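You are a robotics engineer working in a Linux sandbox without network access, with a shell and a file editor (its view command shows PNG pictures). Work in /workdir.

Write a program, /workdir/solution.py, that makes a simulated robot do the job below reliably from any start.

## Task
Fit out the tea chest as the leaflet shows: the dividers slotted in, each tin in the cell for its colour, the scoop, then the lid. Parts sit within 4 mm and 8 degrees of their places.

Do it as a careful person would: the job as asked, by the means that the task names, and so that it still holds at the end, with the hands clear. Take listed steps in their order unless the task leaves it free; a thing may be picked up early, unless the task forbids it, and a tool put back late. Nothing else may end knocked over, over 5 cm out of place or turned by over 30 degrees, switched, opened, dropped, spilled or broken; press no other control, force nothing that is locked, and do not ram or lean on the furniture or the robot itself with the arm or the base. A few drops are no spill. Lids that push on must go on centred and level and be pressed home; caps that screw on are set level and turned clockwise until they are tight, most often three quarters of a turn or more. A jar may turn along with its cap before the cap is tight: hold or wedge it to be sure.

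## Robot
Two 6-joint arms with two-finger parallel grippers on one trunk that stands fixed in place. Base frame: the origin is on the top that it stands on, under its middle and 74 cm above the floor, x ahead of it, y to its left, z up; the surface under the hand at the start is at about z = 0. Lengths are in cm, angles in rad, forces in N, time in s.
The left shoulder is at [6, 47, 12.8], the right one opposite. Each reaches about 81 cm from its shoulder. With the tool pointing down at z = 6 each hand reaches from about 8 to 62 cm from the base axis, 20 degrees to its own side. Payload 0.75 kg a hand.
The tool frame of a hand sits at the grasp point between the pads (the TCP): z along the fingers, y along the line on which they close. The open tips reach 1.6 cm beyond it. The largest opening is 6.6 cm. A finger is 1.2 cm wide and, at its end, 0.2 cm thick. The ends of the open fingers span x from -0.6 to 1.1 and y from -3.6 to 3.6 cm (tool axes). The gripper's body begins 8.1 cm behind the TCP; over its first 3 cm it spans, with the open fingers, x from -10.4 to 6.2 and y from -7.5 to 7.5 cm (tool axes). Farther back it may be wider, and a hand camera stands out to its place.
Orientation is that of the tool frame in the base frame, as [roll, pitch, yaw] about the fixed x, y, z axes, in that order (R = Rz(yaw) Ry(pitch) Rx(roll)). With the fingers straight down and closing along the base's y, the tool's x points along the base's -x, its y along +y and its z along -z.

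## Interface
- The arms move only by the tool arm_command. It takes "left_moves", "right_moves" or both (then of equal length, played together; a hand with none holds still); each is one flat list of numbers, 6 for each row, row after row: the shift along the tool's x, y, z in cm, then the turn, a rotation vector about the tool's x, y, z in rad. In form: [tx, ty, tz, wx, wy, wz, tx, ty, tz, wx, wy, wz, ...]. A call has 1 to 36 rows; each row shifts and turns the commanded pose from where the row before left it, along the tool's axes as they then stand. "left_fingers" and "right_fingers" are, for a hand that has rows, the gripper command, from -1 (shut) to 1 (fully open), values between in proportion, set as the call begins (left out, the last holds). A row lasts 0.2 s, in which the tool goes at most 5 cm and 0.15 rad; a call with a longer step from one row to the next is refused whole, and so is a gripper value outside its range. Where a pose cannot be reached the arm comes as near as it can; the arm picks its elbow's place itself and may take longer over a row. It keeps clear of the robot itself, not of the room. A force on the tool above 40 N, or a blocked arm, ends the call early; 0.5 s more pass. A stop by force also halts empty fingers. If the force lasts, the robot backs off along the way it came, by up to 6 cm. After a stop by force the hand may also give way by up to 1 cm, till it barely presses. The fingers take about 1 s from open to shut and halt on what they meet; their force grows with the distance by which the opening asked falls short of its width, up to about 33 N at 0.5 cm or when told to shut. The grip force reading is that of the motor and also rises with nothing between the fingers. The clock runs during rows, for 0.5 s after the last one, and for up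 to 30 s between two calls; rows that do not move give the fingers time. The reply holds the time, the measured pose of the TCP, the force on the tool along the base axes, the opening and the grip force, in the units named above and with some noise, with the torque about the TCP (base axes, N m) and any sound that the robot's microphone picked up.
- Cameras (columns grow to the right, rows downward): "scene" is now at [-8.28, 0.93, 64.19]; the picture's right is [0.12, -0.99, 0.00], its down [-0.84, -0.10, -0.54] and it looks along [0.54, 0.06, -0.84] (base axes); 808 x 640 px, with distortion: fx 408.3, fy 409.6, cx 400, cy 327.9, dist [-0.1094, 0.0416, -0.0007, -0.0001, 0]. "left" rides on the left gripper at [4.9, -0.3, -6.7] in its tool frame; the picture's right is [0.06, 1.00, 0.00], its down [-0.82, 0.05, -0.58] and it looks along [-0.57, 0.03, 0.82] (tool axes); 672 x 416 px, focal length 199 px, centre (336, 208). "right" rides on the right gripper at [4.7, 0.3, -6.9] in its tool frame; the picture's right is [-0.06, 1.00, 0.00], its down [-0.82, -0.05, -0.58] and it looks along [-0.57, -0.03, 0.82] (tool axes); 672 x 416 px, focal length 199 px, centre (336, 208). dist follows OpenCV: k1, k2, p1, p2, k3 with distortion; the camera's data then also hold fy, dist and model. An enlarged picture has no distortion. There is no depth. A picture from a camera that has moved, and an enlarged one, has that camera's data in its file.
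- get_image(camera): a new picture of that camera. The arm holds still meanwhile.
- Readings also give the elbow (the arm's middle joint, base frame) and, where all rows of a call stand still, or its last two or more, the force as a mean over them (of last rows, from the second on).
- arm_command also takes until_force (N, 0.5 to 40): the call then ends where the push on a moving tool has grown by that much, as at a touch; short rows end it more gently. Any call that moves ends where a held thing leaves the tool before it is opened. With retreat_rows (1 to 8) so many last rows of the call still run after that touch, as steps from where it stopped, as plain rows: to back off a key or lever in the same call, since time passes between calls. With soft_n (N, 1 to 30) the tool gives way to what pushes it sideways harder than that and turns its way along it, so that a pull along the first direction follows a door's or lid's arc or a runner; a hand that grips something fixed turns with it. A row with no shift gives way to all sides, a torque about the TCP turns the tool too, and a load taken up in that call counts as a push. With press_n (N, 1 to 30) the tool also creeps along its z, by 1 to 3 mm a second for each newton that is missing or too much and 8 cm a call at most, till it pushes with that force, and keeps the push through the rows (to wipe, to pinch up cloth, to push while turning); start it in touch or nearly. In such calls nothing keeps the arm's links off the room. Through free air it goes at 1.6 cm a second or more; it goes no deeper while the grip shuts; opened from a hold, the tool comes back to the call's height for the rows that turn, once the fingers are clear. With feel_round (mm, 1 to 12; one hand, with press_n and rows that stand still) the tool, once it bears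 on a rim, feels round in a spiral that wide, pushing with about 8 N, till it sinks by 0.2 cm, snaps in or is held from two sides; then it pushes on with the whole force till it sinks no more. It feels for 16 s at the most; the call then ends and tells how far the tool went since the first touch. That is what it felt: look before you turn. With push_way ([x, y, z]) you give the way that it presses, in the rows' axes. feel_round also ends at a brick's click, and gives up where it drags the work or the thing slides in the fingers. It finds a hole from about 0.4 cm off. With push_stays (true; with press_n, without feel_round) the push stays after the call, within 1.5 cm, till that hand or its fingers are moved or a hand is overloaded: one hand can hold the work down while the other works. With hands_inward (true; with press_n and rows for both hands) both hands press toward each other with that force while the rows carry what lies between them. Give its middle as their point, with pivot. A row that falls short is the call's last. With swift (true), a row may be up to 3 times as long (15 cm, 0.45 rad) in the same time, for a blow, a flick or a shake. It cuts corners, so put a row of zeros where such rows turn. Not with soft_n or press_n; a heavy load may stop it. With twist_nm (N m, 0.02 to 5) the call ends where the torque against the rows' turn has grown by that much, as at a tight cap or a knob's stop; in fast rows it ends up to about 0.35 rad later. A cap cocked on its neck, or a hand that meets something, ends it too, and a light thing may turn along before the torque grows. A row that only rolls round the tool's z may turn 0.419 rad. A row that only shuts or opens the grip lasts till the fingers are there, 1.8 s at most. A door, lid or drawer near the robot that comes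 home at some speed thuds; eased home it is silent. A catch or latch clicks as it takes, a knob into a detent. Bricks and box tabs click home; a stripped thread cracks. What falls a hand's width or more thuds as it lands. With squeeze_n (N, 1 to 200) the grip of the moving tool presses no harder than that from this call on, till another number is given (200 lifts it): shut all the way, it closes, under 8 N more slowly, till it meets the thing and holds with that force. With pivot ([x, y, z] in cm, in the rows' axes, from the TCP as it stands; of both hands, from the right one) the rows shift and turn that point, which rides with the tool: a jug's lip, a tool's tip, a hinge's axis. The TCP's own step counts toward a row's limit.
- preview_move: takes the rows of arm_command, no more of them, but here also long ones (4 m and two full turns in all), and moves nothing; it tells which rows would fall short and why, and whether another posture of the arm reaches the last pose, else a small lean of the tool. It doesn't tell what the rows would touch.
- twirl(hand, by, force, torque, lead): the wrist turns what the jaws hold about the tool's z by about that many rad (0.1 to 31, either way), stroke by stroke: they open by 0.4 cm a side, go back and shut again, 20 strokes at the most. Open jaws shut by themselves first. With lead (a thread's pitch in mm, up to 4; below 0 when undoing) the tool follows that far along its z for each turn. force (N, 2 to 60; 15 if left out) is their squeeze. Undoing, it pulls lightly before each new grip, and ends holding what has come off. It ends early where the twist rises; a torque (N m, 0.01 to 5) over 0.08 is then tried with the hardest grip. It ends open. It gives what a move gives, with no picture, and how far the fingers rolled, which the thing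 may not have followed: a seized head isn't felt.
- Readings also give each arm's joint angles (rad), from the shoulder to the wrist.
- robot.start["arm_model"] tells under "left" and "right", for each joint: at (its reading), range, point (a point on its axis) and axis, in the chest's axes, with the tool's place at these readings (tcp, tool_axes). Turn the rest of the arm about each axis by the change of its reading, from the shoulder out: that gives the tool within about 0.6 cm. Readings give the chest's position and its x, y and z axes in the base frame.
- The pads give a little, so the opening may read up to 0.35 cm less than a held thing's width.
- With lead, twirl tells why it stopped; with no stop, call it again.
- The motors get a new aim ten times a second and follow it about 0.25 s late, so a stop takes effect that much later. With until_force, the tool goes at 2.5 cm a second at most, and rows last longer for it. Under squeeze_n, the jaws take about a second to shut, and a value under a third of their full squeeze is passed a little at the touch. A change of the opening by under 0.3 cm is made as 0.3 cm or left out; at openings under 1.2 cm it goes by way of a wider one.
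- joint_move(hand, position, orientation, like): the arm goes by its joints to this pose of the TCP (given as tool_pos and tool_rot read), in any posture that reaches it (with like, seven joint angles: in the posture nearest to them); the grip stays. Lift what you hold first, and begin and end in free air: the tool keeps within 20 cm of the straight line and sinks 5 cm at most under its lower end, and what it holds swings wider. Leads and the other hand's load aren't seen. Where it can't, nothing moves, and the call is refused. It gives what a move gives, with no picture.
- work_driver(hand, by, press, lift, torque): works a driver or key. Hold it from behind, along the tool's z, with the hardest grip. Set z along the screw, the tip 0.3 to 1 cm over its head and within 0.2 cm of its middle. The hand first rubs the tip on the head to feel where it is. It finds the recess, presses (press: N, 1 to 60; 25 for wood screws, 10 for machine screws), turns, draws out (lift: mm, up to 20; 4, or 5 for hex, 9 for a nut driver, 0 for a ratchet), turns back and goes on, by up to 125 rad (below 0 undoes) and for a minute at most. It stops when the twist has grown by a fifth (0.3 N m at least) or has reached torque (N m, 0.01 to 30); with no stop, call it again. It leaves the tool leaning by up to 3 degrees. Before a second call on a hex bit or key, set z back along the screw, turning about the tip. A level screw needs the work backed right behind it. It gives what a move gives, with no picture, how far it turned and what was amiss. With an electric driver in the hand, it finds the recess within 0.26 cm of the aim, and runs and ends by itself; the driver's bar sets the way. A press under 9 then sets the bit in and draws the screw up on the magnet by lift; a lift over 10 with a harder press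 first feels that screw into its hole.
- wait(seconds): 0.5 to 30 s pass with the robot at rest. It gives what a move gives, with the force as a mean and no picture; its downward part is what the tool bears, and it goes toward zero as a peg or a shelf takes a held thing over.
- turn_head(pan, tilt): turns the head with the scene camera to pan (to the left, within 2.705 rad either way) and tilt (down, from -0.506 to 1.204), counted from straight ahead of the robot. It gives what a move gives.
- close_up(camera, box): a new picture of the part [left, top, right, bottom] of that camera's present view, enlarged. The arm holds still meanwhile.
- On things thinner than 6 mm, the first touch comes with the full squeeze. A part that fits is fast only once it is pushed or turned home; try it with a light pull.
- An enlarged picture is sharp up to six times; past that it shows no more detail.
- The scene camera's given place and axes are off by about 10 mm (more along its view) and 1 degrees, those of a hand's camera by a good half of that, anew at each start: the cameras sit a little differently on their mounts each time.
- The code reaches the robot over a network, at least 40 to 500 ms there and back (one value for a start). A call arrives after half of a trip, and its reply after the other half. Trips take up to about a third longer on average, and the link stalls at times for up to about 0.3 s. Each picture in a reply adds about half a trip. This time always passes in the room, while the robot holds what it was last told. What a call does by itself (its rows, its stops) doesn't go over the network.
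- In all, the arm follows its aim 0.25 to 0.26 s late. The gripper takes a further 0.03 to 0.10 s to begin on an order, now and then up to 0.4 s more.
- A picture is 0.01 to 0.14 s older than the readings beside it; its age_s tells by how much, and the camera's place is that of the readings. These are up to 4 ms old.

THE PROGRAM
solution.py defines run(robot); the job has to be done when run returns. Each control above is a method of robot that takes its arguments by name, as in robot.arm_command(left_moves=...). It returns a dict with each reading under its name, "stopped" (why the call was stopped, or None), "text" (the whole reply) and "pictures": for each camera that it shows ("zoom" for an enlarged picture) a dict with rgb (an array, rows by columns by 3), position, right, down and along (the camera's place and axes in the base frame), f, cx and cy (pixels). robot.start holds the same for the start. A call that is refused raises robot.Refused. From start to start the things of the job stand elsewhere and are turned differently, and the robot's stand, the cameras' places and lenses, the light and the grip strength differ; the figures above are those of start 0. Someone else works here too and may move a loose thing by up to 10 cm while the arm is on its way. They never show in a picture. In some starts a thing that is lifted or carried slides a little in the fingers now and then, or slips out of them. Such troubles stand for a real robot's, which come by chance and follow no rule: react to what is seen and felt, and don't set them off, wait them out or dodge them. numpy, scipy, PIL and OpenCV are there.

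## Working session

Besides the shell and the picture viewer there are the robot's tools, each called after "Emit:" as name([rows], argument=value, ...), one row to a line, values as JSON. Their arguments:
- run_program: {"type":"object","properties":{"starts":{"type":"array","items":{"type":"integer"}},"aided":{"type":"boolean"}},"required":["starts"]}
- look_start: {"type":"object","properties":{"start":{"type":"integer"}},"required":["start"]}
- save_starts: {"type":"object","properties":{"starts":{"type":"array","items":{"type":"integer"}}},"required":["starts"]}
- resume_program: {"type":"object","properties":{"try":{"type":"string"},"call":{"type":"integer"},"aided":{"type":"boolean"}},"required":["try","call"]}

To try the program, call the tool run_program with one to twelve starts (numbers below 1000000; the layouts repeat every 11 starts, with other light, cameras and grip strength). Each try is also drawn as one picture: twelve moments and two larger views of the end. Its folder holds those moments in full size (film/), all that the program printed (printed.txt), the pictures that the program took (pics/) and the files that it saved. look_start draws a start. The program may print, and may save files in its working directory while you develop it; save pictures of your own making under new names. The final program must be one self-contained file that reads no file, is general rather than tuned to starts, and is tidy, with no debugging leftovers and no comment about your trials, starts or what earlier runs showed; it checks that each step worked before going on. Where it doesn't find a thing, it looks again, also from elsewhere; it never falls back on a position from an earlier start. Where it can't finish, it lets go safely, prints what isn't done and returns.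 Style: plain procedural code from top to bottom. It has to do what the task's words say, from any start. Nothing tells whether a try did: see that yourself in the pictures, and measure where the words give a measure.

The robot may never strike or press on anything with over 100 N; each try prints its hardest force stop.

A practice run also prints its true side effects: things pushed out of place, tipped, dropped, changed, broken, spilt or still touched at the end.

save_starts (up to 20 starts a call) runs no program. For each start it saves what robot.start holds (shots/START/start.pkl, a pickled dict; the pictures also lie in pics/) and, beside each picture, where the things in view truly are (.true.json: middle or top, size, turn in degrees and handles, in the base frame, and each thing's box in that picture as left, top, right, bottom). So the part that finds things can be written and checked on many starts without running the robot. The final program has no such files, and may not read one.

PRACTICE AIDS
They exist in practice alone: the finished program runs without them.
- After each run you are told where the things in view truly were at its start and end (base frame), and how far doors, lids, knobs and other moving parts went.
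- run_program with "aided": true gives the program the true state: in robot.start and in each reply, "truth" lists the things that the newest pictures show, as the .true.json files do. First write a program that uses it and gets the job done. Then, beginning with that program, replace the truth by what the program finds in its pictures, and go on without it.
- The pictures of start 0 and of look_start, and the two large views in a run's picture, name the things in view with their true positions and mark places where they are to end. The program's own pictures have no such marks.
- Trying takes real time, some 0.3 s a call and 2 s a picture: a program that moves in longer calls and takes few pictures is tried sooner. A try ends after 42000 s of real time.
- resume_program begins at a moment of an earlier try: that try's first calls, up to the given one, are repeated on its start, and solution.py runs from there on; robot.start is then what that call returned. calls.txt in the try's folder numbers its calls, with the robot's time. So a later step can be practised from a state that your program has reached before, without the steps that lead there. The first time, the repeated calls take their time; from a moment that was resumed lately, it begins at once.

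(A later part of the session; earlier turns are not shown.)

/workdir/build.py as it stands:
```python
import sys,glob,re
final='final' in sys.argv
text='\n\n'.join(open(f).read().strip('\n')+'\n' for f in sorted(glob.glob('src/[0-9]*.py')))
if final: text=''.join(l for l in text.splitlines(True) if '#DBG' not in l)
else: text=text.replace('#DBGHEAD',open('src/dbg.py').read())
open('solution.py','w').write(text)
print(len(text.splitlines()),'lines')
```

```bash
cd /workdir && python3 build.py && wc -l src/*.py solution.py && cat src/1_base.py src/2_vision.py
```

```text
1549 lines
   189 src/1_base.py
   244 src/2_vision.py
    92 src/3_search.py
   288 src/4_arm.py
   265 src/5_survey.py
   100 src/6_plan.py
   229 src/7_handle.py
    83 src/9_run.py
    45 src/dbg.py
  1549 solution.py
  3084 total
"""Fits out the tea chest: dividers, tins, scoop and lid.

The scene camera finds the parts. Each arm is calibrated against the chest, and every grasp and
insertion is steered by fitting the edges of simple solid models to the pictures.
Lengths are in cm, angles in rad, and poses are 4 x 4 matrices in the base frame.
"""
from types import SimpleNamespace

import cv2
import numpy as np
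from scipy.optimize import least_squares
from scipy.spatial.transform import Rotation
#DBGHEAD


class Trouble(Exception):
    """A step did not work out."""


# ---------------------------------------------------------------- geometry

def rot(turn):
    return cv2.Rodrigues(np.array(turn, float))[0]


def turn_of(matrix):
    return cv2.Rodrigues(np.ascontiguousarray(matrix[:3, :3]))[0].ravel()


def frame(axes, origin):
    pose = np.eye(4)
    pose[:3, :3], pose[:3, 3] = axes, origin
    return pose


def at(x=0.0, y=0.0, z=0.0, yaw=0.0):
    return frame(rot([0, 0, yaw]), [x, y, z])


def on_table(pose):
    return at(*pose[:2, 3], 0, np.arctan2(pose[1, 0], pose[0, 0]))


def inv(pose):
    return frame(pose[:3, :3].T, -pose[:3, :3].T @ pose[:3, 3])


def apply(pose, points):
    return np.asarray(points, float) @ pose[:3, :3].T + pose[:3, 3]


def twist(change):
    """The pose for a shift (first three numbers) and a turn (last three)."""
    return frame(rot(change[3:]), change[:3])


def change_of(pose):
    return np.r_[pose[:3, 3], turn_of(pose)]


def norm(vectors):
    vectors = np.asarray(vectors)
    return np.sqrt(np.einsum("...i,...i", vectors, vectors))


def unit(vectors):
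    return vectors / np.maximum(norm(vectors)[..., None], 1e-9)


def grid(*axes):
    return np.stack(np.meshgrid(*axes, indexing="ij"), -1).reshape(-1, len(axes)).astype(float)


def downward(x, y, z, yaw=0.0, lean=0.0):
    """A tool pose with the fingers down, leaning away from the camera's side by lean."""
    return frame(rot([0, 0, yaw]) @ rot([0, np.pi - lean, 0]), [x, y, z])


# ---------------------------------------------------------------- the parts

# Colours are brightness, red less green and blue less green, as logarithms, against the table's.
COLOURS = {
    "table": (0, 0, 0), "wood": (0.1, 0.25, -0.48), "brown": (-0.6, 0.42, -0.27),
    "black": (-0.9, 0, 0), "green": (-0.3, -0.45, -0.43), "red": (-0.44, 0.92, -0.09),
    "yellow": (0.06, 0.16, -1.07), "blue": (-0.17, -0.32, 0.42), "white": (0.5, 0, 0),
    "purple": (-0.15, 0.3, 0.46), "orange": (-0.1, 0.6, -0.68),
}
# Places in the chest, as on the leaflet: x to its back, y to its left, z up from its underside.
FLOOR, RIM = 1.0, 5.0
GROOVES = (7.8, 2.6, -2.6, -7.8)
CELLS = {
    "yellow": (2.6, -5.2), "red": (2.6, 0), "green": (2.6, 5.2), "black": (2.6, 10.42),
    "orange": (-2.6, -5.2), "purple": (-2.6, 0), "white": (-2.6, 5.2), "blue": (-2.6, 10.42),
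}
LONG_SEAT, SCOOP_SEAT = 2.2, -10.42
STAND_SLOTS = (6.6, 2.2, -2.2, -6.6)


def box(x, y, z):
    return "box", np.sort([x, y, z]).T.astype(float)


def cylinder(x, y, radius, z):
    return "cylinder", box((x - radius, x + radius), (y - radius, y + radius), z)[1]


def chest_solids():
    solids = [box((-6.1, 6.1), (-13.9, 13.9), (0.25, FLOOR)), box((-5.02, 5.02), (-13.22, -12.82), (FLOOR, RIM))]
    for side in (1, -1):
        solids += [box((-6, 6), (side * 13.22, side * 13.8), (FLOOR, RIM)),
                   box((side * 5.42, side * 6), (-13.22, 13.22), (FLOOR, RIM))]
        solids += [cylinder(side * 5.0, end * 12.78, 0.35, (RIM, 5.75)) for end in (1, -1)]
        for half, z in ((0.25, (FLOOR, RIM - 0.2)), (0.375, (RIM - 0.2, RIM))):
            spans = zip([13.22] + [y - half for y in GROOVES], [y + half for y in GROOVES] + [-13.22])
            solids += [box((side * 5.02, side * 5.42), span, z) for span in spans]
            solids.append(box((side * half, side * 5.02), (12.82, 13.22), z))
    return solids


def solids_of(kind):
    """Each part's origin is under its middle; a divider's or the scoop's length is along x."""
    if kind == "chest":
        return chest_solids()
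    if kind == "stand":
        rails = [box((-3.5, 3.5), (y + side * 0.25, y + side * 0.85), (1.2, 2.4))
                 for y in STAND_SLOTS for side in (1, -1)]
        return [box((-4, 4), (-8.5, 8.5), (0, 1.2))] + rails
    if kind == "rest":
        rails = [box((-6, 6), (side * 0.25, side * 0.85), (1.08, 2.28)) for side in (1, -1)]
        return [box((-7.05, 7.05), (-2.42, 2.42), (0, 1.08))] + rails
    if kind == "short":
        ears = [box((side * 0.25, side * 5.35), (-0.2, 0.2), (1.7, 3.4)) for side in (1, -1)]
        return [box((-5.35, 5.35), (-0.2, 0.2), (0, 1.7))] + ears
    if kind == "long":
        notches = [y - LONG_SEAT for y in GROOVES]
        spans = zip([10.95] + [x - 0.24 for x in notches], [x + 0.24 for x in notches] + [-10.95])
        return [box((-10.95, 10.95), (-0.2, 0.2), (1.75, 3.4))] + [box(x, (-0.2, 0.2), (0, 1.75)) for x in spans]
    if kind == "tin":
        return [cylinder(0, 0, 2.21, (0.08, 6.12))]
    if kind == "scoop":
        return [cylinder(2.65, 0, 1.67, (0.05, 1.95)), box((-4.28, 1.1), (-0.68, 0.68), (0.08, 1.6))]
    walls = [box((side * 5.4, side * 6), (-13.8, 13.8), (0, 2.85)) for side in (1, -1)]
    ends = [box((-5.4, 5.4), (side * 13.2, side * 13.8), (0, 2.85)) for side in (1, -1)]
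    knob = [cylinder(0, 0, 0.6, (2.85, 3.7)), cylinder(0, 0, 1.18, (3.7, 5.2))]
    return walls + ends + [box((-5.4, 5.4), (-1, 1), (2.45, 2.85))] + knob


def new_part(name, kind, colour="wood", solids=None):
    """base is what the part stands in, if anything, and seat its pose there."""
    solids = solids or solids_of(kind)
    corners = np.vstack([bounds for _, bounds in solids])
    return SimpleNamespace(name=name, kind=kind, colour=colour, solids=solids, pose=None, base=None, seat=None,
                           bounds=np.array([corners.min(0), corners.max(0)]))


def posed(part, pose):
    return SimpleNamespace(**{**vars(part), "pose": pose})


def distance(part, points):
    """Signed distance of each point from the part's surface."""
    local = apply(inv(part.pose), points)
    nearest = np.full(len(local), 1e3)
    for shape, (low, high) in part.solids:
        offset, half = np.abs(local - (low + high) / 2), (high - low) / 2
        if shape == "cylinder":
            offset, half = np.c_[norm(offset[:, :2]), offset[:, 2]], half[1:]
        beyond = offset - half
        nearest = np.minimum(nearest, norm(np.maximum(beyond, 0)) + np.minimum(beyond.max(1), 0))
    return nearest


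def corners_of(part, pose):
    return apply(pose, grid(*part.bounds.T))


def finger_points(gap, side, heights):
    """Corners of a wedge-shaped finger's cross-sections at these heights over its tip (tool frame)."""
    return np.array([[front * (0.475 + 0.29 * d), side * (gap / 2 + out), 1.6 - d]
                     for d in heights for front in (1, -1) for out in (0.061 * d, 0.15 + 0.254 * d)])


def finger_hulls(gap):
    """Convex pieces that together cover both fingers (tool frame)."""
    hulls = []
    for side in (1, -1):
        knuckle = grid((-2.4, 2.6), side * (gap / 2 + np.array([0.5, 3.4])), (-4.9, -8.5))
        hulls += [finger_points(gap, side, (0, 6.5)), np.vstack([finger_points(gap, side, (4.2,)), knuckle])]
    return hulls
# ---------------------------------------------------------------- pictures and edge fitting

CORNERS = grid(*[(0, 1)] * 3)


def new_picture(shot):
    """blind marks what the robot itself hides."""
    axes = Rotation.from_matrix(np.array([shot["right"], shot["down"], shot["along"]]).T).as_matrix()
    logs = np.log(cv2.GaussianBlur(shot["rgb"].astype(np.float32), (0, 0), 0.7) + 10)
    tones = np.dstack([logs.mean(2), logs[..., 0] - logs[..., 1], logs[..., 2] - logs[..., 1]])
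    return SimpleNamespace(pose=frame(axes, shot["position"]), focal=shot["f"], tones=tones,
                           rgb=shot["rgb"],  #DBG
                           centre=np.array([shot["cx"], shot["cy"]]) - 0.5, size=np.array(logs.shape[1::-1]),
                           blind=np.zeros(logs.shape[:2], np.uint8))


def project(picture, points):
    local = apply(inv(picture.pose), points)
    return local[..., :2] / np.maximum(local[..., 2:], 0.05) * picture.focal + picture.centre


def rays_of(picture, pixels):
    return unit(np.c_[(pixels - picture.centre) / picture.focal, np.ones(len(pixels))] @ picture.pose[:3, :3].T)


def sample(image, pixels, outside=None):
    border = dict(borderMode=cv2.BORDER_REPLICATE) if outside is None else dict(borderValue=outside)
    return cv2.remap(image, np.clip(pixels, -9, 9000).astype(np.float32), None, cv2.INTER_LINEAR, **border)


def paint(picture, mask, points, margin):
    """Marks in mask the picture of the points' convex hull, widened by margin pixels."""
    depth = apply(inv(picture.pose), points)[:, 2] - 0.3
    cuts = [points[i] + (points[j] - points[i]) * depth[i] / (depth[i] - depth[j])
            for i in np.flatnonzero(depth > 0) for j in np.flatnonzero(depth <= 0)]
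    if (depth > 0).any():
        pixels = project(picture, np.vstack([points[depth > 0], *cuts]))
        hull = cv2.convexHull(np.rint(pixels).astype(np.int32))
        cv2.fillConvexPoly(mask, hull, 1)
        cv2.polylines(mask, [hull], True, 1, 2 * int(margin) + 1)


def slabs(bounds, origin, ways):
    """Along each axis (rows), where each ray (columns) enters and leaves the bounds."""
    low, high = (bounds - origin)[..., None] / ways
    return np.minimum(low, high), np.maximum(low, high)


def cast(parts, eye, rays):
    """For each ray: depth, surface normal and index of the part it meets first (-1: the table)."""
    depth = np.where(rays[:, 2] < -1e-6, -eye[2] / np.minimum(rays[:, 2], -1e-6), 1e3)
    normal, owner = np.tile([0.0, 0, 1], (len(rays), 1)), np.full(len(rays), -1)
    for index, part in enumerate(parts):
        origin, ways = apply(inv(part.pose), eye), part.pose[:3, :3].T @ rays.T
        ways[np.abs(ways) < 1e-9] = 1e-9
        near, far = slabs(part.bounds, origin, ways)
        passing = np.flatnonzero(near.max(0) < far.min(0))
        ways = np.ascontiguousarray(ways[:, passing])
        for shape, bounds in part.solids if len(passing) else ():
            near, far = slabs(bounds, origin, ways)
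            if shape == "cylinder":
                offset, radius = origin[:2] - bounds.mean(0)[:2], (bounds[1, 0] - bounds[0, 0]) / 2
                a, b = ways[0] ** 2 + ways[1] ** 2, offset @ ways[:2]
                square = b * b - a * (offset @ offset - radius ** 2)
                root = np.sqrt(np.maximum(square, 0))
                near[0], far[0] = np.where(square > 0, (-b - root) / a, 1e6), (root - b) / a
                near[1], far[1] = -1e6, 1e6
            entry = near.max(0)
            hit = np.flatnonzero(entry < far.min(0))
            hit = hit[(entry[hit] > 0) & (entry[hit] < depth[passing[hit]])]
            if len(hit):
                face = near[:, hit].argmax(0)
                normals = -np.eye(3)[face] * np.sign(ways[:, hit].T)
                if shape == "cylinder":
                    normals[face == 0, :2] = unit(offset + (ways[:2, hit] * entry[hit]).T)[face == 0]
                depth[passing[hit]], owner[passing[hit]] = entry[hit], index
                normal[passing[hit]] = normals @ part.pose[:3, :3].T
    return depth, normal, owner


def box_edges(bounds):
    """Start and span of each edge of a box."""
    corners = np.where(CORNERS, bounds[1], bounds[0])
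    return [np.hstack([corners[CORNERS[:, axis] == 0], np.tile(span, (4, 1))])
            for axis, span in enumerate(np.diag(bounds[1] - bounds[0])) if span[axis] > 0.3]


def outline(part, eye, spacing):
    """Points and directions along all the part's edges, spacing rad apart as seen from eye."""
    eye = apply(inv(part.pose), eye)
    points, ways, lines = [], [], [np.zeros((0, 6))]
    for shape, bounds in part.solids:
        if shape == "box":
            lines += box_edges(bounds)
            continue
        middle, (low, high), radius = bounds.mean(0), bounds[:, 2], (bounds[1, 0] - bounds[0, 0]) / 2
        count = max(8, int(2 * np.pi * radius / (spacing * norm(middle - eye))))
        angles = np.arange(count) * 2 * np.pi / count
        for z in (low, high):
            points.append([*middle[:2], z] + radius * np.c_[np.cos(angles), np.sin(angles), 0 * angles])
            ways.append(np.c_[-np.sin(angles), np.cos(angles), 0 * angles])
        away = (eye - middle)[:2]
        for side in (1, -1) if norm(away) > radius else ():
            angle = np.arctan2(away[1], away[0]) + side * np.arccos(radius / norm(away))
            foot = middle[:2] + radius * np.array([np.cos(angle), np.sin(angle)])
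            lines.append([[*foot, low, 0, 0, high - low]])
    starts, spans = np.split(np.vstack(lines), 2, axis=1)
    counts = np.maximum(norm(spans) / (spacing * np.maximum(norm(starts + spans / 2 - eye), 5)), 1).astype(int)
    line = np.repeat(np.arange(len(counts)), counts)
    shares = (np.arange(len(line)) - (np.cumsum(counts) - counts)[line] + 0.5) / counts[line]
    points.append(starts[line] + spans[line] * shares[:, None])
    ways.append(unit(spans)[line])
    return apply(part.pose, np.vstack(points)), np.vstack(ways) @ part.pose[:3, :3].T


def visible_edges(picture, moving, still):
    """Where the picture should show edges of the moving parts, and with what step in colour."""
    eye, parts = picture.pose[:3, 3], moving + still
    apparent = norm(np.ptp(moving[0].bounds, axis=0)) / norm(moving[0].pose[:3, 3] - eye)
    spacing = np.clip(apparent / 30, 2 / picture.focal, 6 / picture.focal)
    points, ways = map(np.vstack, zip(*[outline(part, eye, spacing) for part in moving]))
    pixels = project(picture, points)
    keep = (apply(inv(picture.pose), points)[:, 2] > 1.5) & ((pixels > 3) & (pixels < picture.size - 4)).all(1)
    keep[keep] = picture.blind[pixels[keep, 1].astype(int), pixels[keep, 0].astype(int)] == 0
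    points, ways, pixels = points[keep], ways[keep], pixels[keep]
    along = unit(project(picture, points + 0.01 * ways) - pixels)
    across = np.c_[-along[:, 1], along[:, 0]]
    rays = rays_of(picture, np.vstack([pixels + step * across for step in (0.002, -0.002, 1.5, -1.5)]))
    depth, normal, owner = (np.stack(np.split(values, 4)) for values in cast(parts, eye, rays))
    keep = np.abs(depth[:2].min(0) - norm(points - eye)) < 0.06
    keep &= ((normal[0] * normal[1]).sum(1) < 0.8) | (owner[0] != owner[1]) | (np.abs(depth[0] - depth[1]) > 1)
    keep &= ((owner[:2] == owner[2:]) & ((normal[:2] * normal[2:]).sum(2) > 0.5)).all(0)
    colours = np.array([COLOURS[part.colour] for part in parts] + [COLOURS["table"]])
    step = colours[owner[0]] - colours[owner[1]]
    step[:, 0] += 0.4 * (normal[0, :, 2] - normal[1, :, 2])
    return SimpleNamespace(picture=picture, points=points[keep], pixels=pixels[keep], along=along[keep],
                           across=across[keep], step=step[keep])


def responses(edges, reach):
    """How much the picture looks like each edge, up to reach pixels to either side of it."""
    pixels = edges.pixels[:, None] + edges.across[:, None] * np.arange(-reach - 1, reach + 2)[:, None]
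    tones = sum(sample(edges.picture.tones, pixels + shift * edges.along[:, None]) for shift in (-2, 0, 2)) / 3
    slope, hue = tones[:, 2:] - tones[:, :-2], edges.step[:, None, 1:]
    colour = np.maximum((slope[..., 1:] * unit(hue)).sum(2), 0) / np.maximum(norm(hue), 0.2)
    light = np.abs(slope[..., 0]) * np.where(slope[..., 0] * edges.step[:, :1] < 0, 0.4, 1)
    strength = np.where(norm(hue) > 0.25, 2.5 * colour + 0.3 * light, 3 * light)
    return strength / (strength + 0.35) * (sample(edges.picture.blind, pixels[:, 1:-1], 1) == 0)


def search_shifts(slopes, response, spread, start, rng):
    """Random search, coarse to fine, for the change of pose that lays most edges on responses."""
    chosen = rng.permutation(len(slopes))[:300]
    slopes, response = slopes[chosen], response[chosen].astype(np.float32)
    reach, size = response.shape[1] // 2, len(start)
    cloud = np.vstack([np.zeros(size), rng.normal(size=(1500, size)) * spread])
    for blur in np.geomspace(max(reach / 8, 1), 0.8, 6):
        soft = cv2.GaussianBlur(cv2.dilate(response, np.ones((1, 2 * int(blur / 2) + 1))), (0, 1), blur)
        soft -= soft.mean(1, keepdims=True)
        soft[:, [0, -1]] = 0
        shifts = np.clip(np.rint(cloud @ slopes.T).astype(int) + reach, 0, 2 * reach)
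        score = soft[np.arange(len(soft)), shifts].mean(1) / (soft.max(1).mean() + 1e-6)
        best = cloud[np.argsort(0.004 * ((cloud + start) ** 2).sum(1) - score)[:40]]
        stiffness = slopes.T @ slopes / len(slopes) * size / (1.2 * blur) ** 2 + np.eye(size) * 4 / spread ** 2
        jitter = rng.normal(size=(800, size)) @ np.linalg.cholesky(np.linalg.inv(stiffness)).T
        cloud = np.vstack([best, best[(rng.random(800) ** 2 * 40).astype(int)] + jitter])
    return best[0]


def refine_shifts(slopes, response, start):
    """Least squares to the nearest peaks; gives the change and which edges found a peak."""
    left, middle, right = response[:, :-2], response[:, 1:-1], response[:, 2:]
    peaks = middle * ((middle >= left) & (middle > right) & (middle > 0.2))
    places = np.arange(middle.shape[1]) - middle.shape[1] // 2
    places = places + 0.5 * (left - right) / np.minimum(left - 2 * middle + right, -1e-6)
    change, rows = np.zeros(len(start)), np.arange(len(slopes))
    for width in (2.2, 1.5, 1.1, 1.1):
        misses = places - (slopes @ change)[:, None]
        weights = peaks * np.exp(-0.5 * (misses / width) ** 2)
        nearest = weights.argmax(1)
        weight, miss = weights[rows, nearest], misses[rows, nearest]
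        stiffness = slopes.T @ (slopes * weight[:, None]) / 4 + np.eye(len(start))
        change += np.linalg.solve(stiffness, slopes.T @ (weight * miss) / 4 - start - change)
    return change, (weight > 0.15) & (np.abs(miss) < 1.2)


def fit(pictures, moving, still, about, doubt, spreads=(1, 0.3, 0.1)):
    """Moves some parts together till their edges match the pictures.

    doubt holds the likely shifts and turns in the axes of the pose about. Gives the motion (base
    frame) and the share of the expected edges that were found.
    """
    dbg_keep(pictures, moving, still, about, doubt, spreads)  #DBG
    basis = np.diag(doubt)[:, np.flatnonzero(doubt)]
    state, rng, found = np.zeros(basis.shape[1]), np.random.default_rng(0), []
    for spread in (*spreads, 0, 0, 0):
        motion = about @ twist(basis @ state) @ inv(about)
        moved = [posed(part, motion @ part.pose) for part in moving]
        views = [visible_edges(picture, moved, still) for picture in pictures]
        views = [edges for edges in views if len(edges.points)]
        if sum(len(edges.points) for edges in views) < 10:
            DBG.n += 1  #DBG
            return np.eye(4), 0.0
        nudges = [about @ twist(basis @ (state + 1e-3 * one)) @ inv(motion @ about) for one in np.eye(len(state))]
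        slopes = np.vstack([np.stack([((project(e.picture, apply(nudge, e.points)) - e.pixels) * e.across).sum(1)
                                      for nudge in nudges], 1) for e in views]) * 1e3
        reach = int(np.clip(2.5 * spread * np.median(norm(slopes)), 4, 70))
        response = np.vstack([responses(edges, reach) for edges in views])
        if spread:
            state += search_shifts(slopes, response, spread, state, rng)
        else:
            change, found = refine_shifts(slopes, response, state)
            state += change
    dbg_fit(moving, views, found, basis @ state)  #DBG
    return about @ twist(basis @ state) @ inv(about), found.mean()


def fit_fingers(pictures, gap, guess):
    """The camera's pose in the fingers' own frame, from their dark outline in a mean picture."""
    image = np.mean([picture.tones[..., 0] for picture in pictures], 0).astype(np.float32)
    view = SimpleNamespace(**vars(pictures[0]))
    lines = []
    for side in (1, -1):
        tip, low, high = (finger_points(gap, side, (height,)) for height in (0, 3, 4))
        lines += [(tip[1], low[1]), (tip[2], tip[0]), (high[2], tip[2])]
    shares = np.linspace(0.1, 0.9, 12)[:, None]
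    signs = np.repeat([1, -1], 3 * len(shares))[:, None]
    ends = np.array([start + shares * (end - start) + 0.01 * k * (end - start) for k in (0, 1) for start, end in lines])
    doubt = np.array([0.8, 0.8, 0.8, 0.012, 0.012, 0.012])

    def contrast(state, soft, width):
        view.pose = guess @ twist(state * doubt)
        pixels, ahead = project(view, ends).reshape(2, -1, 2)
        outward = signs * unit(ahead - pixels) @ [[0, -1], [1, 0]]
        light, dark = sample(soft, np.stack([pixels + width * outward, pixels - width * outward]))
        return np.minimum(light - dark, 1).mean() - 0.002 * state @ state

    rng = np.random.default_rng(0)
    cloud = rng.normal(size=(1500, 6))
    for width in (8, 6, 4, 3, 2, 1.5, 1, 1, 1, 1):
        soft = cv2.GaussianBlur(image, (0, 0), width * 0.8)
        best = cloud[np.argsort([-contrast(state, soft, width) for state in cloud])[:25]]
        cloud = np.vstack([best, rng.multivariate_normal(best[:8].mean(0), 1.5 * np.cov(best.T), 500)])
    return guess @ twist(best[0] * doubt), contrast(best[0], image, 2.5)
```

```bash
cd /workdir && cat src/3_search.py src/4_arm.py
```

```text
# ---------------------------------------------------------------- finding things on the table

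CELL = 0.4
TABLE_X, TABLE_Y = np.arange(-6, 72, CELL), np.arange(-56, 70, CELL)


def from_above(picture, image, height, outside=0):
    """The image as a map of the level plane at this height."""
    pixels = project(picture, grid(TABLE_X, TABLE_Y, (height,)))
    return sample(image, pixels.reshape(len(TABLE_X), len(TABLE_Y), 2), outside)


def table_tone(picture):
    seen = from_above(picture, 1 - picture.blind, 0) > 0
    return np.median(from_above(picture, picture.tones, 0)[seen], axis=0)


def likeness(tones, colour):
    """How well each pixel's tones, taken against the table's, suit a colour (0 to 1)."""
    light, hue = COLOURS[colour][0], np.array(COLOURS[colour][1:])
    if norm(hue) == 0:
        return (np.clip(tones[..., 0] / light, 0, 1.3) * np.exp(-(norm(tones[..., 1:]) / 0.22) ** 4)).astype(np.float32)
    strength = tones[..., 1:] @ unit(hue) / norm(hue)
    angle = np.arctan2(tones[..., 1:] @ [hue[1], -hue[0]], tones[..., 1:] @ hue)
    miss = (angle / 0.3) ** 4 + (np.log(np.maximum(strength, 1e-3)) / 0.7) ** 4 + ((tones[..., 0] - light) / 1.1) ** 4
    return np.exp(-miss).astype(np.float32)


def find_leaflet(picture, tones):
    """The leaflet: a white board that leans back behind the work. None if there is none."""
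    leaflet = new_part("leaflet", "leaflet", "white", [box((0, 0.3), (-21.2, 21.2), (0, 30))])
    lean, places = rot([0, 0.49, 0]), grid(np.arange(42, 68), np.arange(-35, 36), (0,))
    inside = grid((0,), np.linspace(-20, 20, 15), np.linspace(1.5, 28.5, 10))
    outside = np.vstack([grid((0,), (-23.5, 23.5), np.linspace(1, 29, 10)), grid((0,), np.linspace(-20, 20, 10), (-2, 33))])
    white = np.clip(tones[..., 0] - norm(tones[..., 1:]), 0, 0.5).astype(np.float32)
    score = [sample(white, project(picture, places[:, None] + points @ lean.T)).mean(1) for points in (inside, outside)]
    pose = frame(lean, places[np.argmax(score[0] - score[1])])
    motion, quality = fit([picture], [posed(leaflet, pose)], [], pose, np.array([1, 1, 1, 0.02, 0.03, 0.06]))
    dbg('leaflet', dbg_pose(motion @ pose), quality, np.max(score[0] - score[1]))  #DBG
    return posed(leaflet, motion @ pose) if quality > 0.4 or np.max(score[0] - score[1]) > 0.1 else None


def candidates(picture, match, hidden, parts, count):
    """The likeliest shifts and turns about the vertical of a group of parts that stands at the origin."""
    corners = np.vstack([corners_of(part, part.pose) for part in parts])
    top, span = corners[:, 2].max(), norm(corners[:, :2]).max() + 3
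    steps = np.arange(-int(span / CELL), int(span / CELL) + 1) * CELL
    levels = []
    upright_tin = parts[0].kind == "tin" and top > 6
    for height in (1.5, 5.8) if upright_tin else (1.4,) if parts[0].kind == "lid" else (min(0.6, top / 2), top / 2):
        gaps = np.min([distance(part, grid(steps, steps, (height,))) for part in parts], 0)
        inside = (gaps < 0.1).reshape(len(steps), len(steps))
        away = cv2.distanceTransform((~inside).astype(np.uint8), cv2.DIST_L2, 3) * CELL
        ring = (away > 1) & (away < 2.8)
        seen = from_above(picture, (1 - hidden).astype(np.float32), height)
        levels.append((inside / inside.sum(), ring / ring.sum(), from_above(picture, match, height) * seen, seen))
    yaws = np.arange(0, 2 * np.pi, 7 if upright_tin else np.pi / 30)
    scores = np.zeros((len(yaws), len(TABLE_X), len(TABLE_Y)), np.float32)
    for score, yaw in zip(scores, yaws):
        turn = cv2.getRotationMatrix2D((len(steps) // 2,) * 2, np.degrees(yaw), 1)
        for inside, ring, value, seen in levels:
            kernel = cv2.warpAffine(inside - ring, turn, inside.shape)
            score += cv2.filter2D(value, -1, kernel, borderType=cv2.BORDER_CONSTANT) / len(levels)
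    best, found = scores.max(0), []
    best[(TABLE_X < 1) | (TABLE_X > 66)] = -1
    for _ in range(count):
        i, j = np.unravel_index(best.argmax(), best.shape)
        if best[i, j] > 0.12:
            found.append(at(TABLE_X[i], TABLE_Y[j], 0, yaws[scores[:, i, j].argmax()]))
        cv2.circle(best, (int(j), int(i)), int(4 / CELL), -1, -1)
    return found


def coverage(picture, match, parts, others):
    """How much better the parts' pixels match their colour than those around, and the share in view."""
    corners = project(picture, np.vstack([corners_of(part, part.pose) for part in parts]))
    margin = 0.5 * picture.focal / norm(parts[0].pose[:3, 3] - picture.pose[:3, 3])
    pixels = grid(*np.linspace(corners.min(0) - margin, corners.max(0) + margin, 40).T)
    eye, rays = picture.pose[:3, 3], rays_of(picture, pixels)
    inside, owner = cast(parts, eye, rays)[2] >= 0, cast(parts + others, eye, rays)[2]
    seen = (owner < len(parts)) & (sample(picture.blind, pixels[None], 1)[0] == 0)
    values = sample(match, pixels[None])[0]
    within, around = (values[seen & side].mean() if (seen & side).any() else 0.0 for side in (inside, ~inside))
    return within - around, (seen & inside).sum() / max(inside.sum(), 1)


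def notch_contrast(picture, pose, end):
    """How strongly one end of the long divider shows a notch."""
    side = np.sign(apply(inv(pose), picture.pose[:3, 3])[1])
    points = grid(end * np.linspace(8.6, 10.5, 20), (0.2 * side,), (0.5, 0.8, 1.1))
    tones = sample(picture.tones, project(picture, apply(pose, points)).reshape(20, 3, 2)).mean(1)
    return np.sort(norm(tones - np.median(tones, axis=0)))[-3]
# ---------------------------------------------------------------- the arms

JOINTS = [0, 1, 3, 4, 5, 6]
FRICTION = np.array([0.0045, 0.0045, 0.0093, 0.0035, 0.0028, 0.005])  # how far each joint trails its command
BACK_OFF = np.array([0.015, 0.02, 0.025, 0.02, 0.02, 0.025])  # enough to reverse each joint for certain
OPEN = 6.6
WALL_Y = -60.0  # the wall beside the right arm
SAFE_LEVEL = 9.0  # above everything that stands on the table


def new_arm(robot, name):
    """offset, fix and eye come from calibration; drift is the last correction seen against the chest."""
    model, origin = robot.start["arm_model"][name], np.array(robot.start["chest position"])
    tool = frame(Rotation.from_matrix(np.array(model["tool_axes"]).T).as_matrix(), model["tcp"] + origin)
    arm = SimpleNamespace(robot=robot, name=name, tool=tool, home=np.array(model["at"])[JOINTS],
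                          axes=unit(np.array(model["axis"])[JOINTS]), points=np.array(model["point"])[JOINTS] + origin,
                          limits=np.array(model["range"])[JOINTS].T, offset=np.zeros(6), fix=at(0.26, 0, -0.2),
                          drift=np.eye(4), bias=np.zeros(6), way=np.zeros(6), held=None, grip=None,
                          sure=False, parked=False, post=None)
    note(arm, robot.start)
    arm.mount = inv(arm.read) @ new_picture(robot.start["pictures"][name]).pose
    arm.eye = inv(arm.fix) @ arm.mount
    note(arm, robot.joint_move(hand=name, position=robot.start[name + "_tool_pos"],
                               orientation=robot.start[name + "_tool_rot"]), arm.read)
    return arm


def chain(arm, q):
    """The tool's pose, and each joint's axis and place, at these joint angles."""
    moved, axes, points = np.eye(4), [], []
    for axis, point, angle in zip(arm.axes, arm.points, q - arm.home):
        axes.append(moved[:3, :3] @ axis)
        points.append(moved[:3, :3] @ point + moved[:3, 3])
        turn = rot(axis * angle)
        moved = moved @ frame(turn, point - turn @ point)
    return moved @ arm.tool, np.array(axes), np.array(points)


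def solve(arm, pose, q=None):
    """Joint angles for a pose of the tool, from q or from an elbow-up posture; None if there are none."""
    wrist = apply(pose @ inv(arm.tool), arm.points[4]) - arm.points[1]
    if norm(wrist) > norm(arm.points[2] - arm.points[1]) + norm(arm.points[4] - arm.points[2]):
        return None
    if q is None:
        q = np.array([arm.axes[0, 2] * np.arctan2(wrist[1], wrist[0]), 0.1, 1.4, 0, 1.6, 0])
        now, axes, _ = chain(arm, q)
        between = now[:3, :3].T @ pose[:3, :3]
        q[5] = axes[5] @ now[:3, 2] * np.arctan2(between[1, 0] - between[0, 1], between[0, 0] + between[1, 1])
    for _ in range(40):
        now, axes, points = chain(arm, q)
        error = np.r_[pose[:3, 3] - now[:3, 3], 20 * turn_of(pose[:3, :3] @ now[:3, :3].T)]
        if norm(error) < 2e-3:
            return q
        slopes = np.hstack([np.cross(axes, now[:3, 3] - points), 20 * axes])
        step = np.linalg.solve(slopes @ slopes.T + 0.01 * np.eye(6), slopes @ error)
        q = q + step * min(1, 0.4 / np.abs(step).max())
    return None


def hand_pose(arm, q=None):
    """Where the fingers truly are at these readings."""
    return arm.drift @ chain(arm, (arm.q if q is None else q) + arm.offset)[0] @ arm.fix


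def joints_for(arm, pose, near=None, bend=0.2):
    """The readings that put the fingers at a pose with the elbow bent at least so far, or None."""
    q = solve(arm, inv(arm.drift) @ pose @ inv(arm.fix), near)
    if q is None:
        return None
    q = q - arm.offset
    within = (q > arm.limits[0] + 0.06).all() and (q < arm.limits[1] - 0.06).all()
    return q if within and q[2] > bend and q[4] > 0.3 else None


def need_joints(arm, pose, near=None):
    q = joints_for(arm, pose, near)
    if q is None:
        raise Trouble("the %s hand cannot reach %s" % (arm.name, pose[:3, 3].round(1)))
    return q


def note(arm, reply, command=None):
    """Takes in a reply's readings. A stop leaves the command at the measured pose."""
    turn = Rotation.from_euler("xyz", reply[arm.name + "_tool_rot"]).as_matrix()
    arm.read, arm.gap = frame(turn, reply[arm.name + "_tool_pos"]), reply[arm.name + "_finger_gap"]
    q = solve(arm, arm.read, np.array(reply[arm.name + "_joint angles"])[JOINTS])
    arm.q = np.array(reply[arm.name + "_joint angles"])[JOINTS] if q is None else q
    arm.command = command
    if command is None or reply["stopped"]:
        arm.command, arm.aim, arm.way = arm.read, arm.q, np.zeros(6)
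    DBG.t = reply["time_s"]; arm.reply = reply  #DBG


def send(arm, poses, opening=None):
    """Commands the tool through these poses, one row each unless a step is too long."""
    steps, last = [], arm.command
    for pose in poses:
        change = change_of(inv(last) @ pose)
        count = int(max(norm(change[:3]) / 4.5, norm(change[3:]) / 0.14)) + 1
        steps += [last @ twist(change * (i + 1) / count) for i in range(count)]
        last = pose
    for first in range(0, len(steps), 36):
        part = steps[first:first + 36]
        rows = np.ravel([change_of(inv(a) @ b) for a, b in zip([arm.command] + part, part)])
        order = {arm.name + "_moves": rows.round(7).tolist()}
        if opening is not None and first == 0:
            order[arm.name + "_fingers"] = float(np.clip(2 * opening / OPEN - 1, -1, 1))
        reply = arm.robot.arm_command(**order)
        note(arm, reply, part[-1])
        if reply["stopped"]:
            raise Trouble(reply["stopped"])


def set_fingers(arm, opening):
    send(arm, [arm.command], opening)


def lead(arm, q):
    """The command that brings the joints to q: beyond it by their sag, and by friction the way they turn."""
    arm.way = np.clip(arm.way + (q - arm.aim) / 0.0015, -1, 1)
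    arm.aim, arm.parked = q, False
    lever = norm((apply(chain(arm, q)[0], [0, 0, -12]) - arm.points[1])[:2])
    shoulder = 0.0005 * (lever - 8.5) * np.eye(6)[1]
    return q + arm.bias - shoulder - 0.0097 * np.eye(6)[2] + (FRICTION + 0.47 * shoulder) * arm.way


def follow(arm, path, opening=None):
    """Runs through joint angles, a row each."""
    send(arm, [chain(arm, lead(arm, q))[0] for q in [*path, path[-1]]], opening)


def glide(arm, q):
    """Goes a short way through free air by the joints, which ends more exactly than rows do."""
    command = lead(arm, q)
    pose = chain(arm, command)[0]
    try:
        reply = arm.robot.joint_move(hand=arm.name, position=pose[:3, 3].tolist(), like=np.insert(command, 2, 0).tolist(),
                                     orientation=Rotation.from_matrix(pose[:3, :3]).as_euler("xyz").tolist())
    except arm.robot.Refused:
        dbg('  glide refused')  #DBG
        follow(arm, eased(arm, arm.q, q))
        return
    note(arm, reply, pose)
    if reply["stopped"]:
        raise Trouble(reply["stopped"])


def eased(arm, start, end):
    poses = [chain(arm, q)[0] for q in np.linspace(start, end, 5)]
    changes = np.array([change_of(inv(a) @ b) for a, b in zip(poses, poses[1:])])
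    count = int(max(norm(changes[:, :3]).sum() / 2.6, norm(changes[:, 3:]).sum() / 0.09)) + 2
    return [start + (end - start) * (1 - np.cos(np.pi * (i + 1) / count)) / 2 for i in range(count)]


def slide(arm, goal, step=0.5):
    """Moves the fingers along a straight line."""
    start, path = hand_pose(arm, arm.aim), [arm.aim]
    change = change_of(inv(start) @ goal)
    count = int(max(norm(change[:3]) / step, norm(change[3:]) / 0.05)) + 1
    for i in range(count):
        path.append(need_joints(arm, start @ twist(change * (i + 1) / count), path[-1]))
    follow(arm, path[1:])


def lift(arm, height, step=0.4):
    """Goes straight up, or down, from where the hand was last sent."""
    slide(arm, at(z=height) @ hand_pose(arm, arm.aim), step)


def settle(arm, goal, run=0.0):
    """Comes down on a pose with every joint turning one known way, and learns by how much it missed.

    The last run cm of the way are straight down.
    """
    q = need_joints(arm, goal, arm.q)
    above = need_joints(arm, at(z=run) @ goal, q)
    rise = 4 * (above - need_joints(arm, at(z=run - 0.5) @ goal, q))
    rise /= max(1, np.abs(rise).max() / 0.08)
    if hand_pose(arm)[2, 3] < goal[2, 3] + run - 0.5:
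        glide(arm, need_joints(arm, at(z=goal[2, 3] + run - hand_pose(arm)[2, 3]) @ hand_pose(arm), q))
    glide(arm, above + np.where(rise < -0.004, -1, 1) * np.maximum(np.abs(rise), BACK_OFF))
    for stop in (above, q) if run else (q,):
        glide(arm, stop)
    miss = norm((hand_pose(arm) - goal)[:3, 3])
    if miss < 0.7:
        arm.bias = arm.bias + (0.85 if miss > 0.15 else 0.5) * (q - arm.q)


def arm_hulls(arm):
    """Convex pieces that together cover the arm (base frame)."""
    hand, points = hand_pose(arm), chain(arm, arm.q + arm.offset)[2]
    cube = grid(*[(-1, 1)] * 3)
    ball = np.vstack([cube * 0.68, np.eye(3), -np.eye(3)])
    pieces = [grid((-3.5, 3.5), (-8, 8), (-8, -12)), grid((-11, 0), (-4, 4), (-8, -18)),
              grid((0, 6.4), (-2, 2), (-5.3, -11))]
    links = [np.vstack([points[1] + 6 * ball, points[2] + 9 * ball]),
             np.vstack([points[2] + 6 * ball, points[4] + 4.5 * ball]),
             np.vstack([points[4] + 5.5 * ball, apply(hand, [0, 0, -12]) + 4.5 * ball]),
             np.vstack([points[1] * [1, 1, 0] + 12 * ball * [1, 1, 0.1], points[1] + 6 * ball])]
    return [apply(hand, piece) for piece in finger_hulls(arm.gap) + pieces] + links


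def hand_points(gap):
    """Points on the fingers, and on the rest of the hand (tool frame)."""
    heights = (-0.1, 0.6, 1.3, 1.8, 2.4, 3.3, 4.4, 5.5, 6.3)
    fingers = np.vstack([finger_points(gap, side, heights) for side in (1, -1)])
    fingers[:, 0] += 0.3 * np.sign(fingers[:, 0]) * (fingers[:, 2] < 0.5)
    fingers = np.vstack([fingers, np.unique(fingers * [0, 1, 1], axis=0)])
    body = np.vstack([grid((-2.4, 2.4), (-gap / 2 - 3, gap / 2 + 3), (-5.5,)), grid((3.3, 6.3), (-1.5, 1.5), (-5.5,)),
                      grid((-3.5, 3.5), (-7.5, -3, 3, 7.5), (-8.1, -12)), grid((-10.4, -7), (-3.5, 3.5), (-8.1, -13, -18))])
    return fingers, body


def room_around(world, points, ignore=()):
    """The least distance from the points to the table, the wall and everything that stands there."""
    least = min(points[:, 2].min(), points[:, 1].min() - WALL_Y)
    for part in world.fixtures + world.parts:
        if part.pose is not None and not any(part is other for other in ignore):
            local = apply(inv(part.pose), points)
            near = norm(local - np.clip(local, *part.bounds)) < least
            if near.any():
                least = min(least, distance(part, points[near]).min())
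    return least


def room_for(world, arm, q, gap, ignore=()):
    """The room that the fingers have, and the room that the rest of the arm has."""
    hand, (_, axes, points) = hand_pose(arm, q), chain(arm, q + arm.offset)
    corner = points[1] + rot(-0.2 * axes[1]) @ (points[2] - points[1])
    fingers, body = (room_around(world, apply(hand, some), ignore) for some in hand_points(gap))
    forearm = room_around(world, np.linspace(points[2], points[4], 7), ignore) - 4.5
    return fingers, min(body, forearm, corner[1] - 6.5 - WALL_Y)


def carried_points(arm):
    """Points on the fingertips and on what they hold (tool frame)."""
    points = hand_points(arm.gap)[0][:4]
    if arm.held is not None:
        spread = [np.linspace(low, high, int((high - low) / 3) + 2) for low, high in arm.held.bounds.T]
        points = np.vstack([points, apply(arm.grip, grid(*spread))])
    return points


def raised(arm, q, level):
    """Joint angles above q at which all that the hand carries is over level; drawn in if need be."""
    pose = hand_pose(arm, q)
    rise = max(level - apply(pose, carried_points(arm))[:, 2].min(), 0)
    inward = unit((arm.points[1] - pose[:3, 3]) * [1, 1, 0])
    for pull in (0, 0.5, 1, 2, 3, 5, 8):
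        above = joints_for(arm, at(*inward[:2] * pull, rise) @ pose, q, 0.3)
        if above is not None:
            return above
    return q


def travel(world, arm, goal, opening=None):
    """Goes up, across and down to a pose."""
    arm.drift, arm.bias, arm.sure = np.eye(4), np.zeros(6), False
    end, carried, routes = need_joints(arm, goal), carried_points(arm), []
    for level, swing in [(SAFE_LEVEL + extra, swing) for swing in (0, 1) for extra in (0, 2, 5, 9)]:
        stops = [raised(arm, arm.q, level), raised(arm, end, level)]
        if swing:
            middle = np.mean(stops, 0)
            stops.insert(1, np.array([middle[0], 0.0, 1.55, 0, 1.6, middle[5]]))
        room = 9.0
        for q in np.vstack([np.linspace(a, b, 11)[1:-1] for a, b in zip(stops, stops[1:])]):
            points = apply(hand_pose(arm, q), carried)
            room = min(room, *room_for(world, arm, q, OPEN, [arm.held]), room_around(world, points, [arm.held]),
                       points[:, 2].min() - SAFE_LEVEL + 2)
        routes.append((room, stops))
        if room > 1.2:
            break
    room, stops = max(routes, key=lambda route: route[0])
    if room < 1.2: dbg('   route room', room)  #DBG
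    if room < 0:
        raise Trouble("the %s hand has no free way to %s" % (arm.name, goal[:3, 3].round(1)))
    stops = [arm.q, *stops, end]
    legs = [eased(arm, a, b) for a, b in zip(stops, stops[1:]) if np.abs(b - a).max() > 2e-3]
    follow(arm, sum(legs, []) or [end], opening)


def park(world, arms):
    """Brings arms to their own sides, out of the way and with their cameras toward the chest."""
    for arm in arms:
        if not arm.parked:
            side = np.sign(arm.points[1][1])
            travel(world, arm, downward(31, 2.5 + 47.5 * side, 29, -1.5 * side), OPEN if arm.held is None else None)
            arm.parked, arm.post = True, None
```

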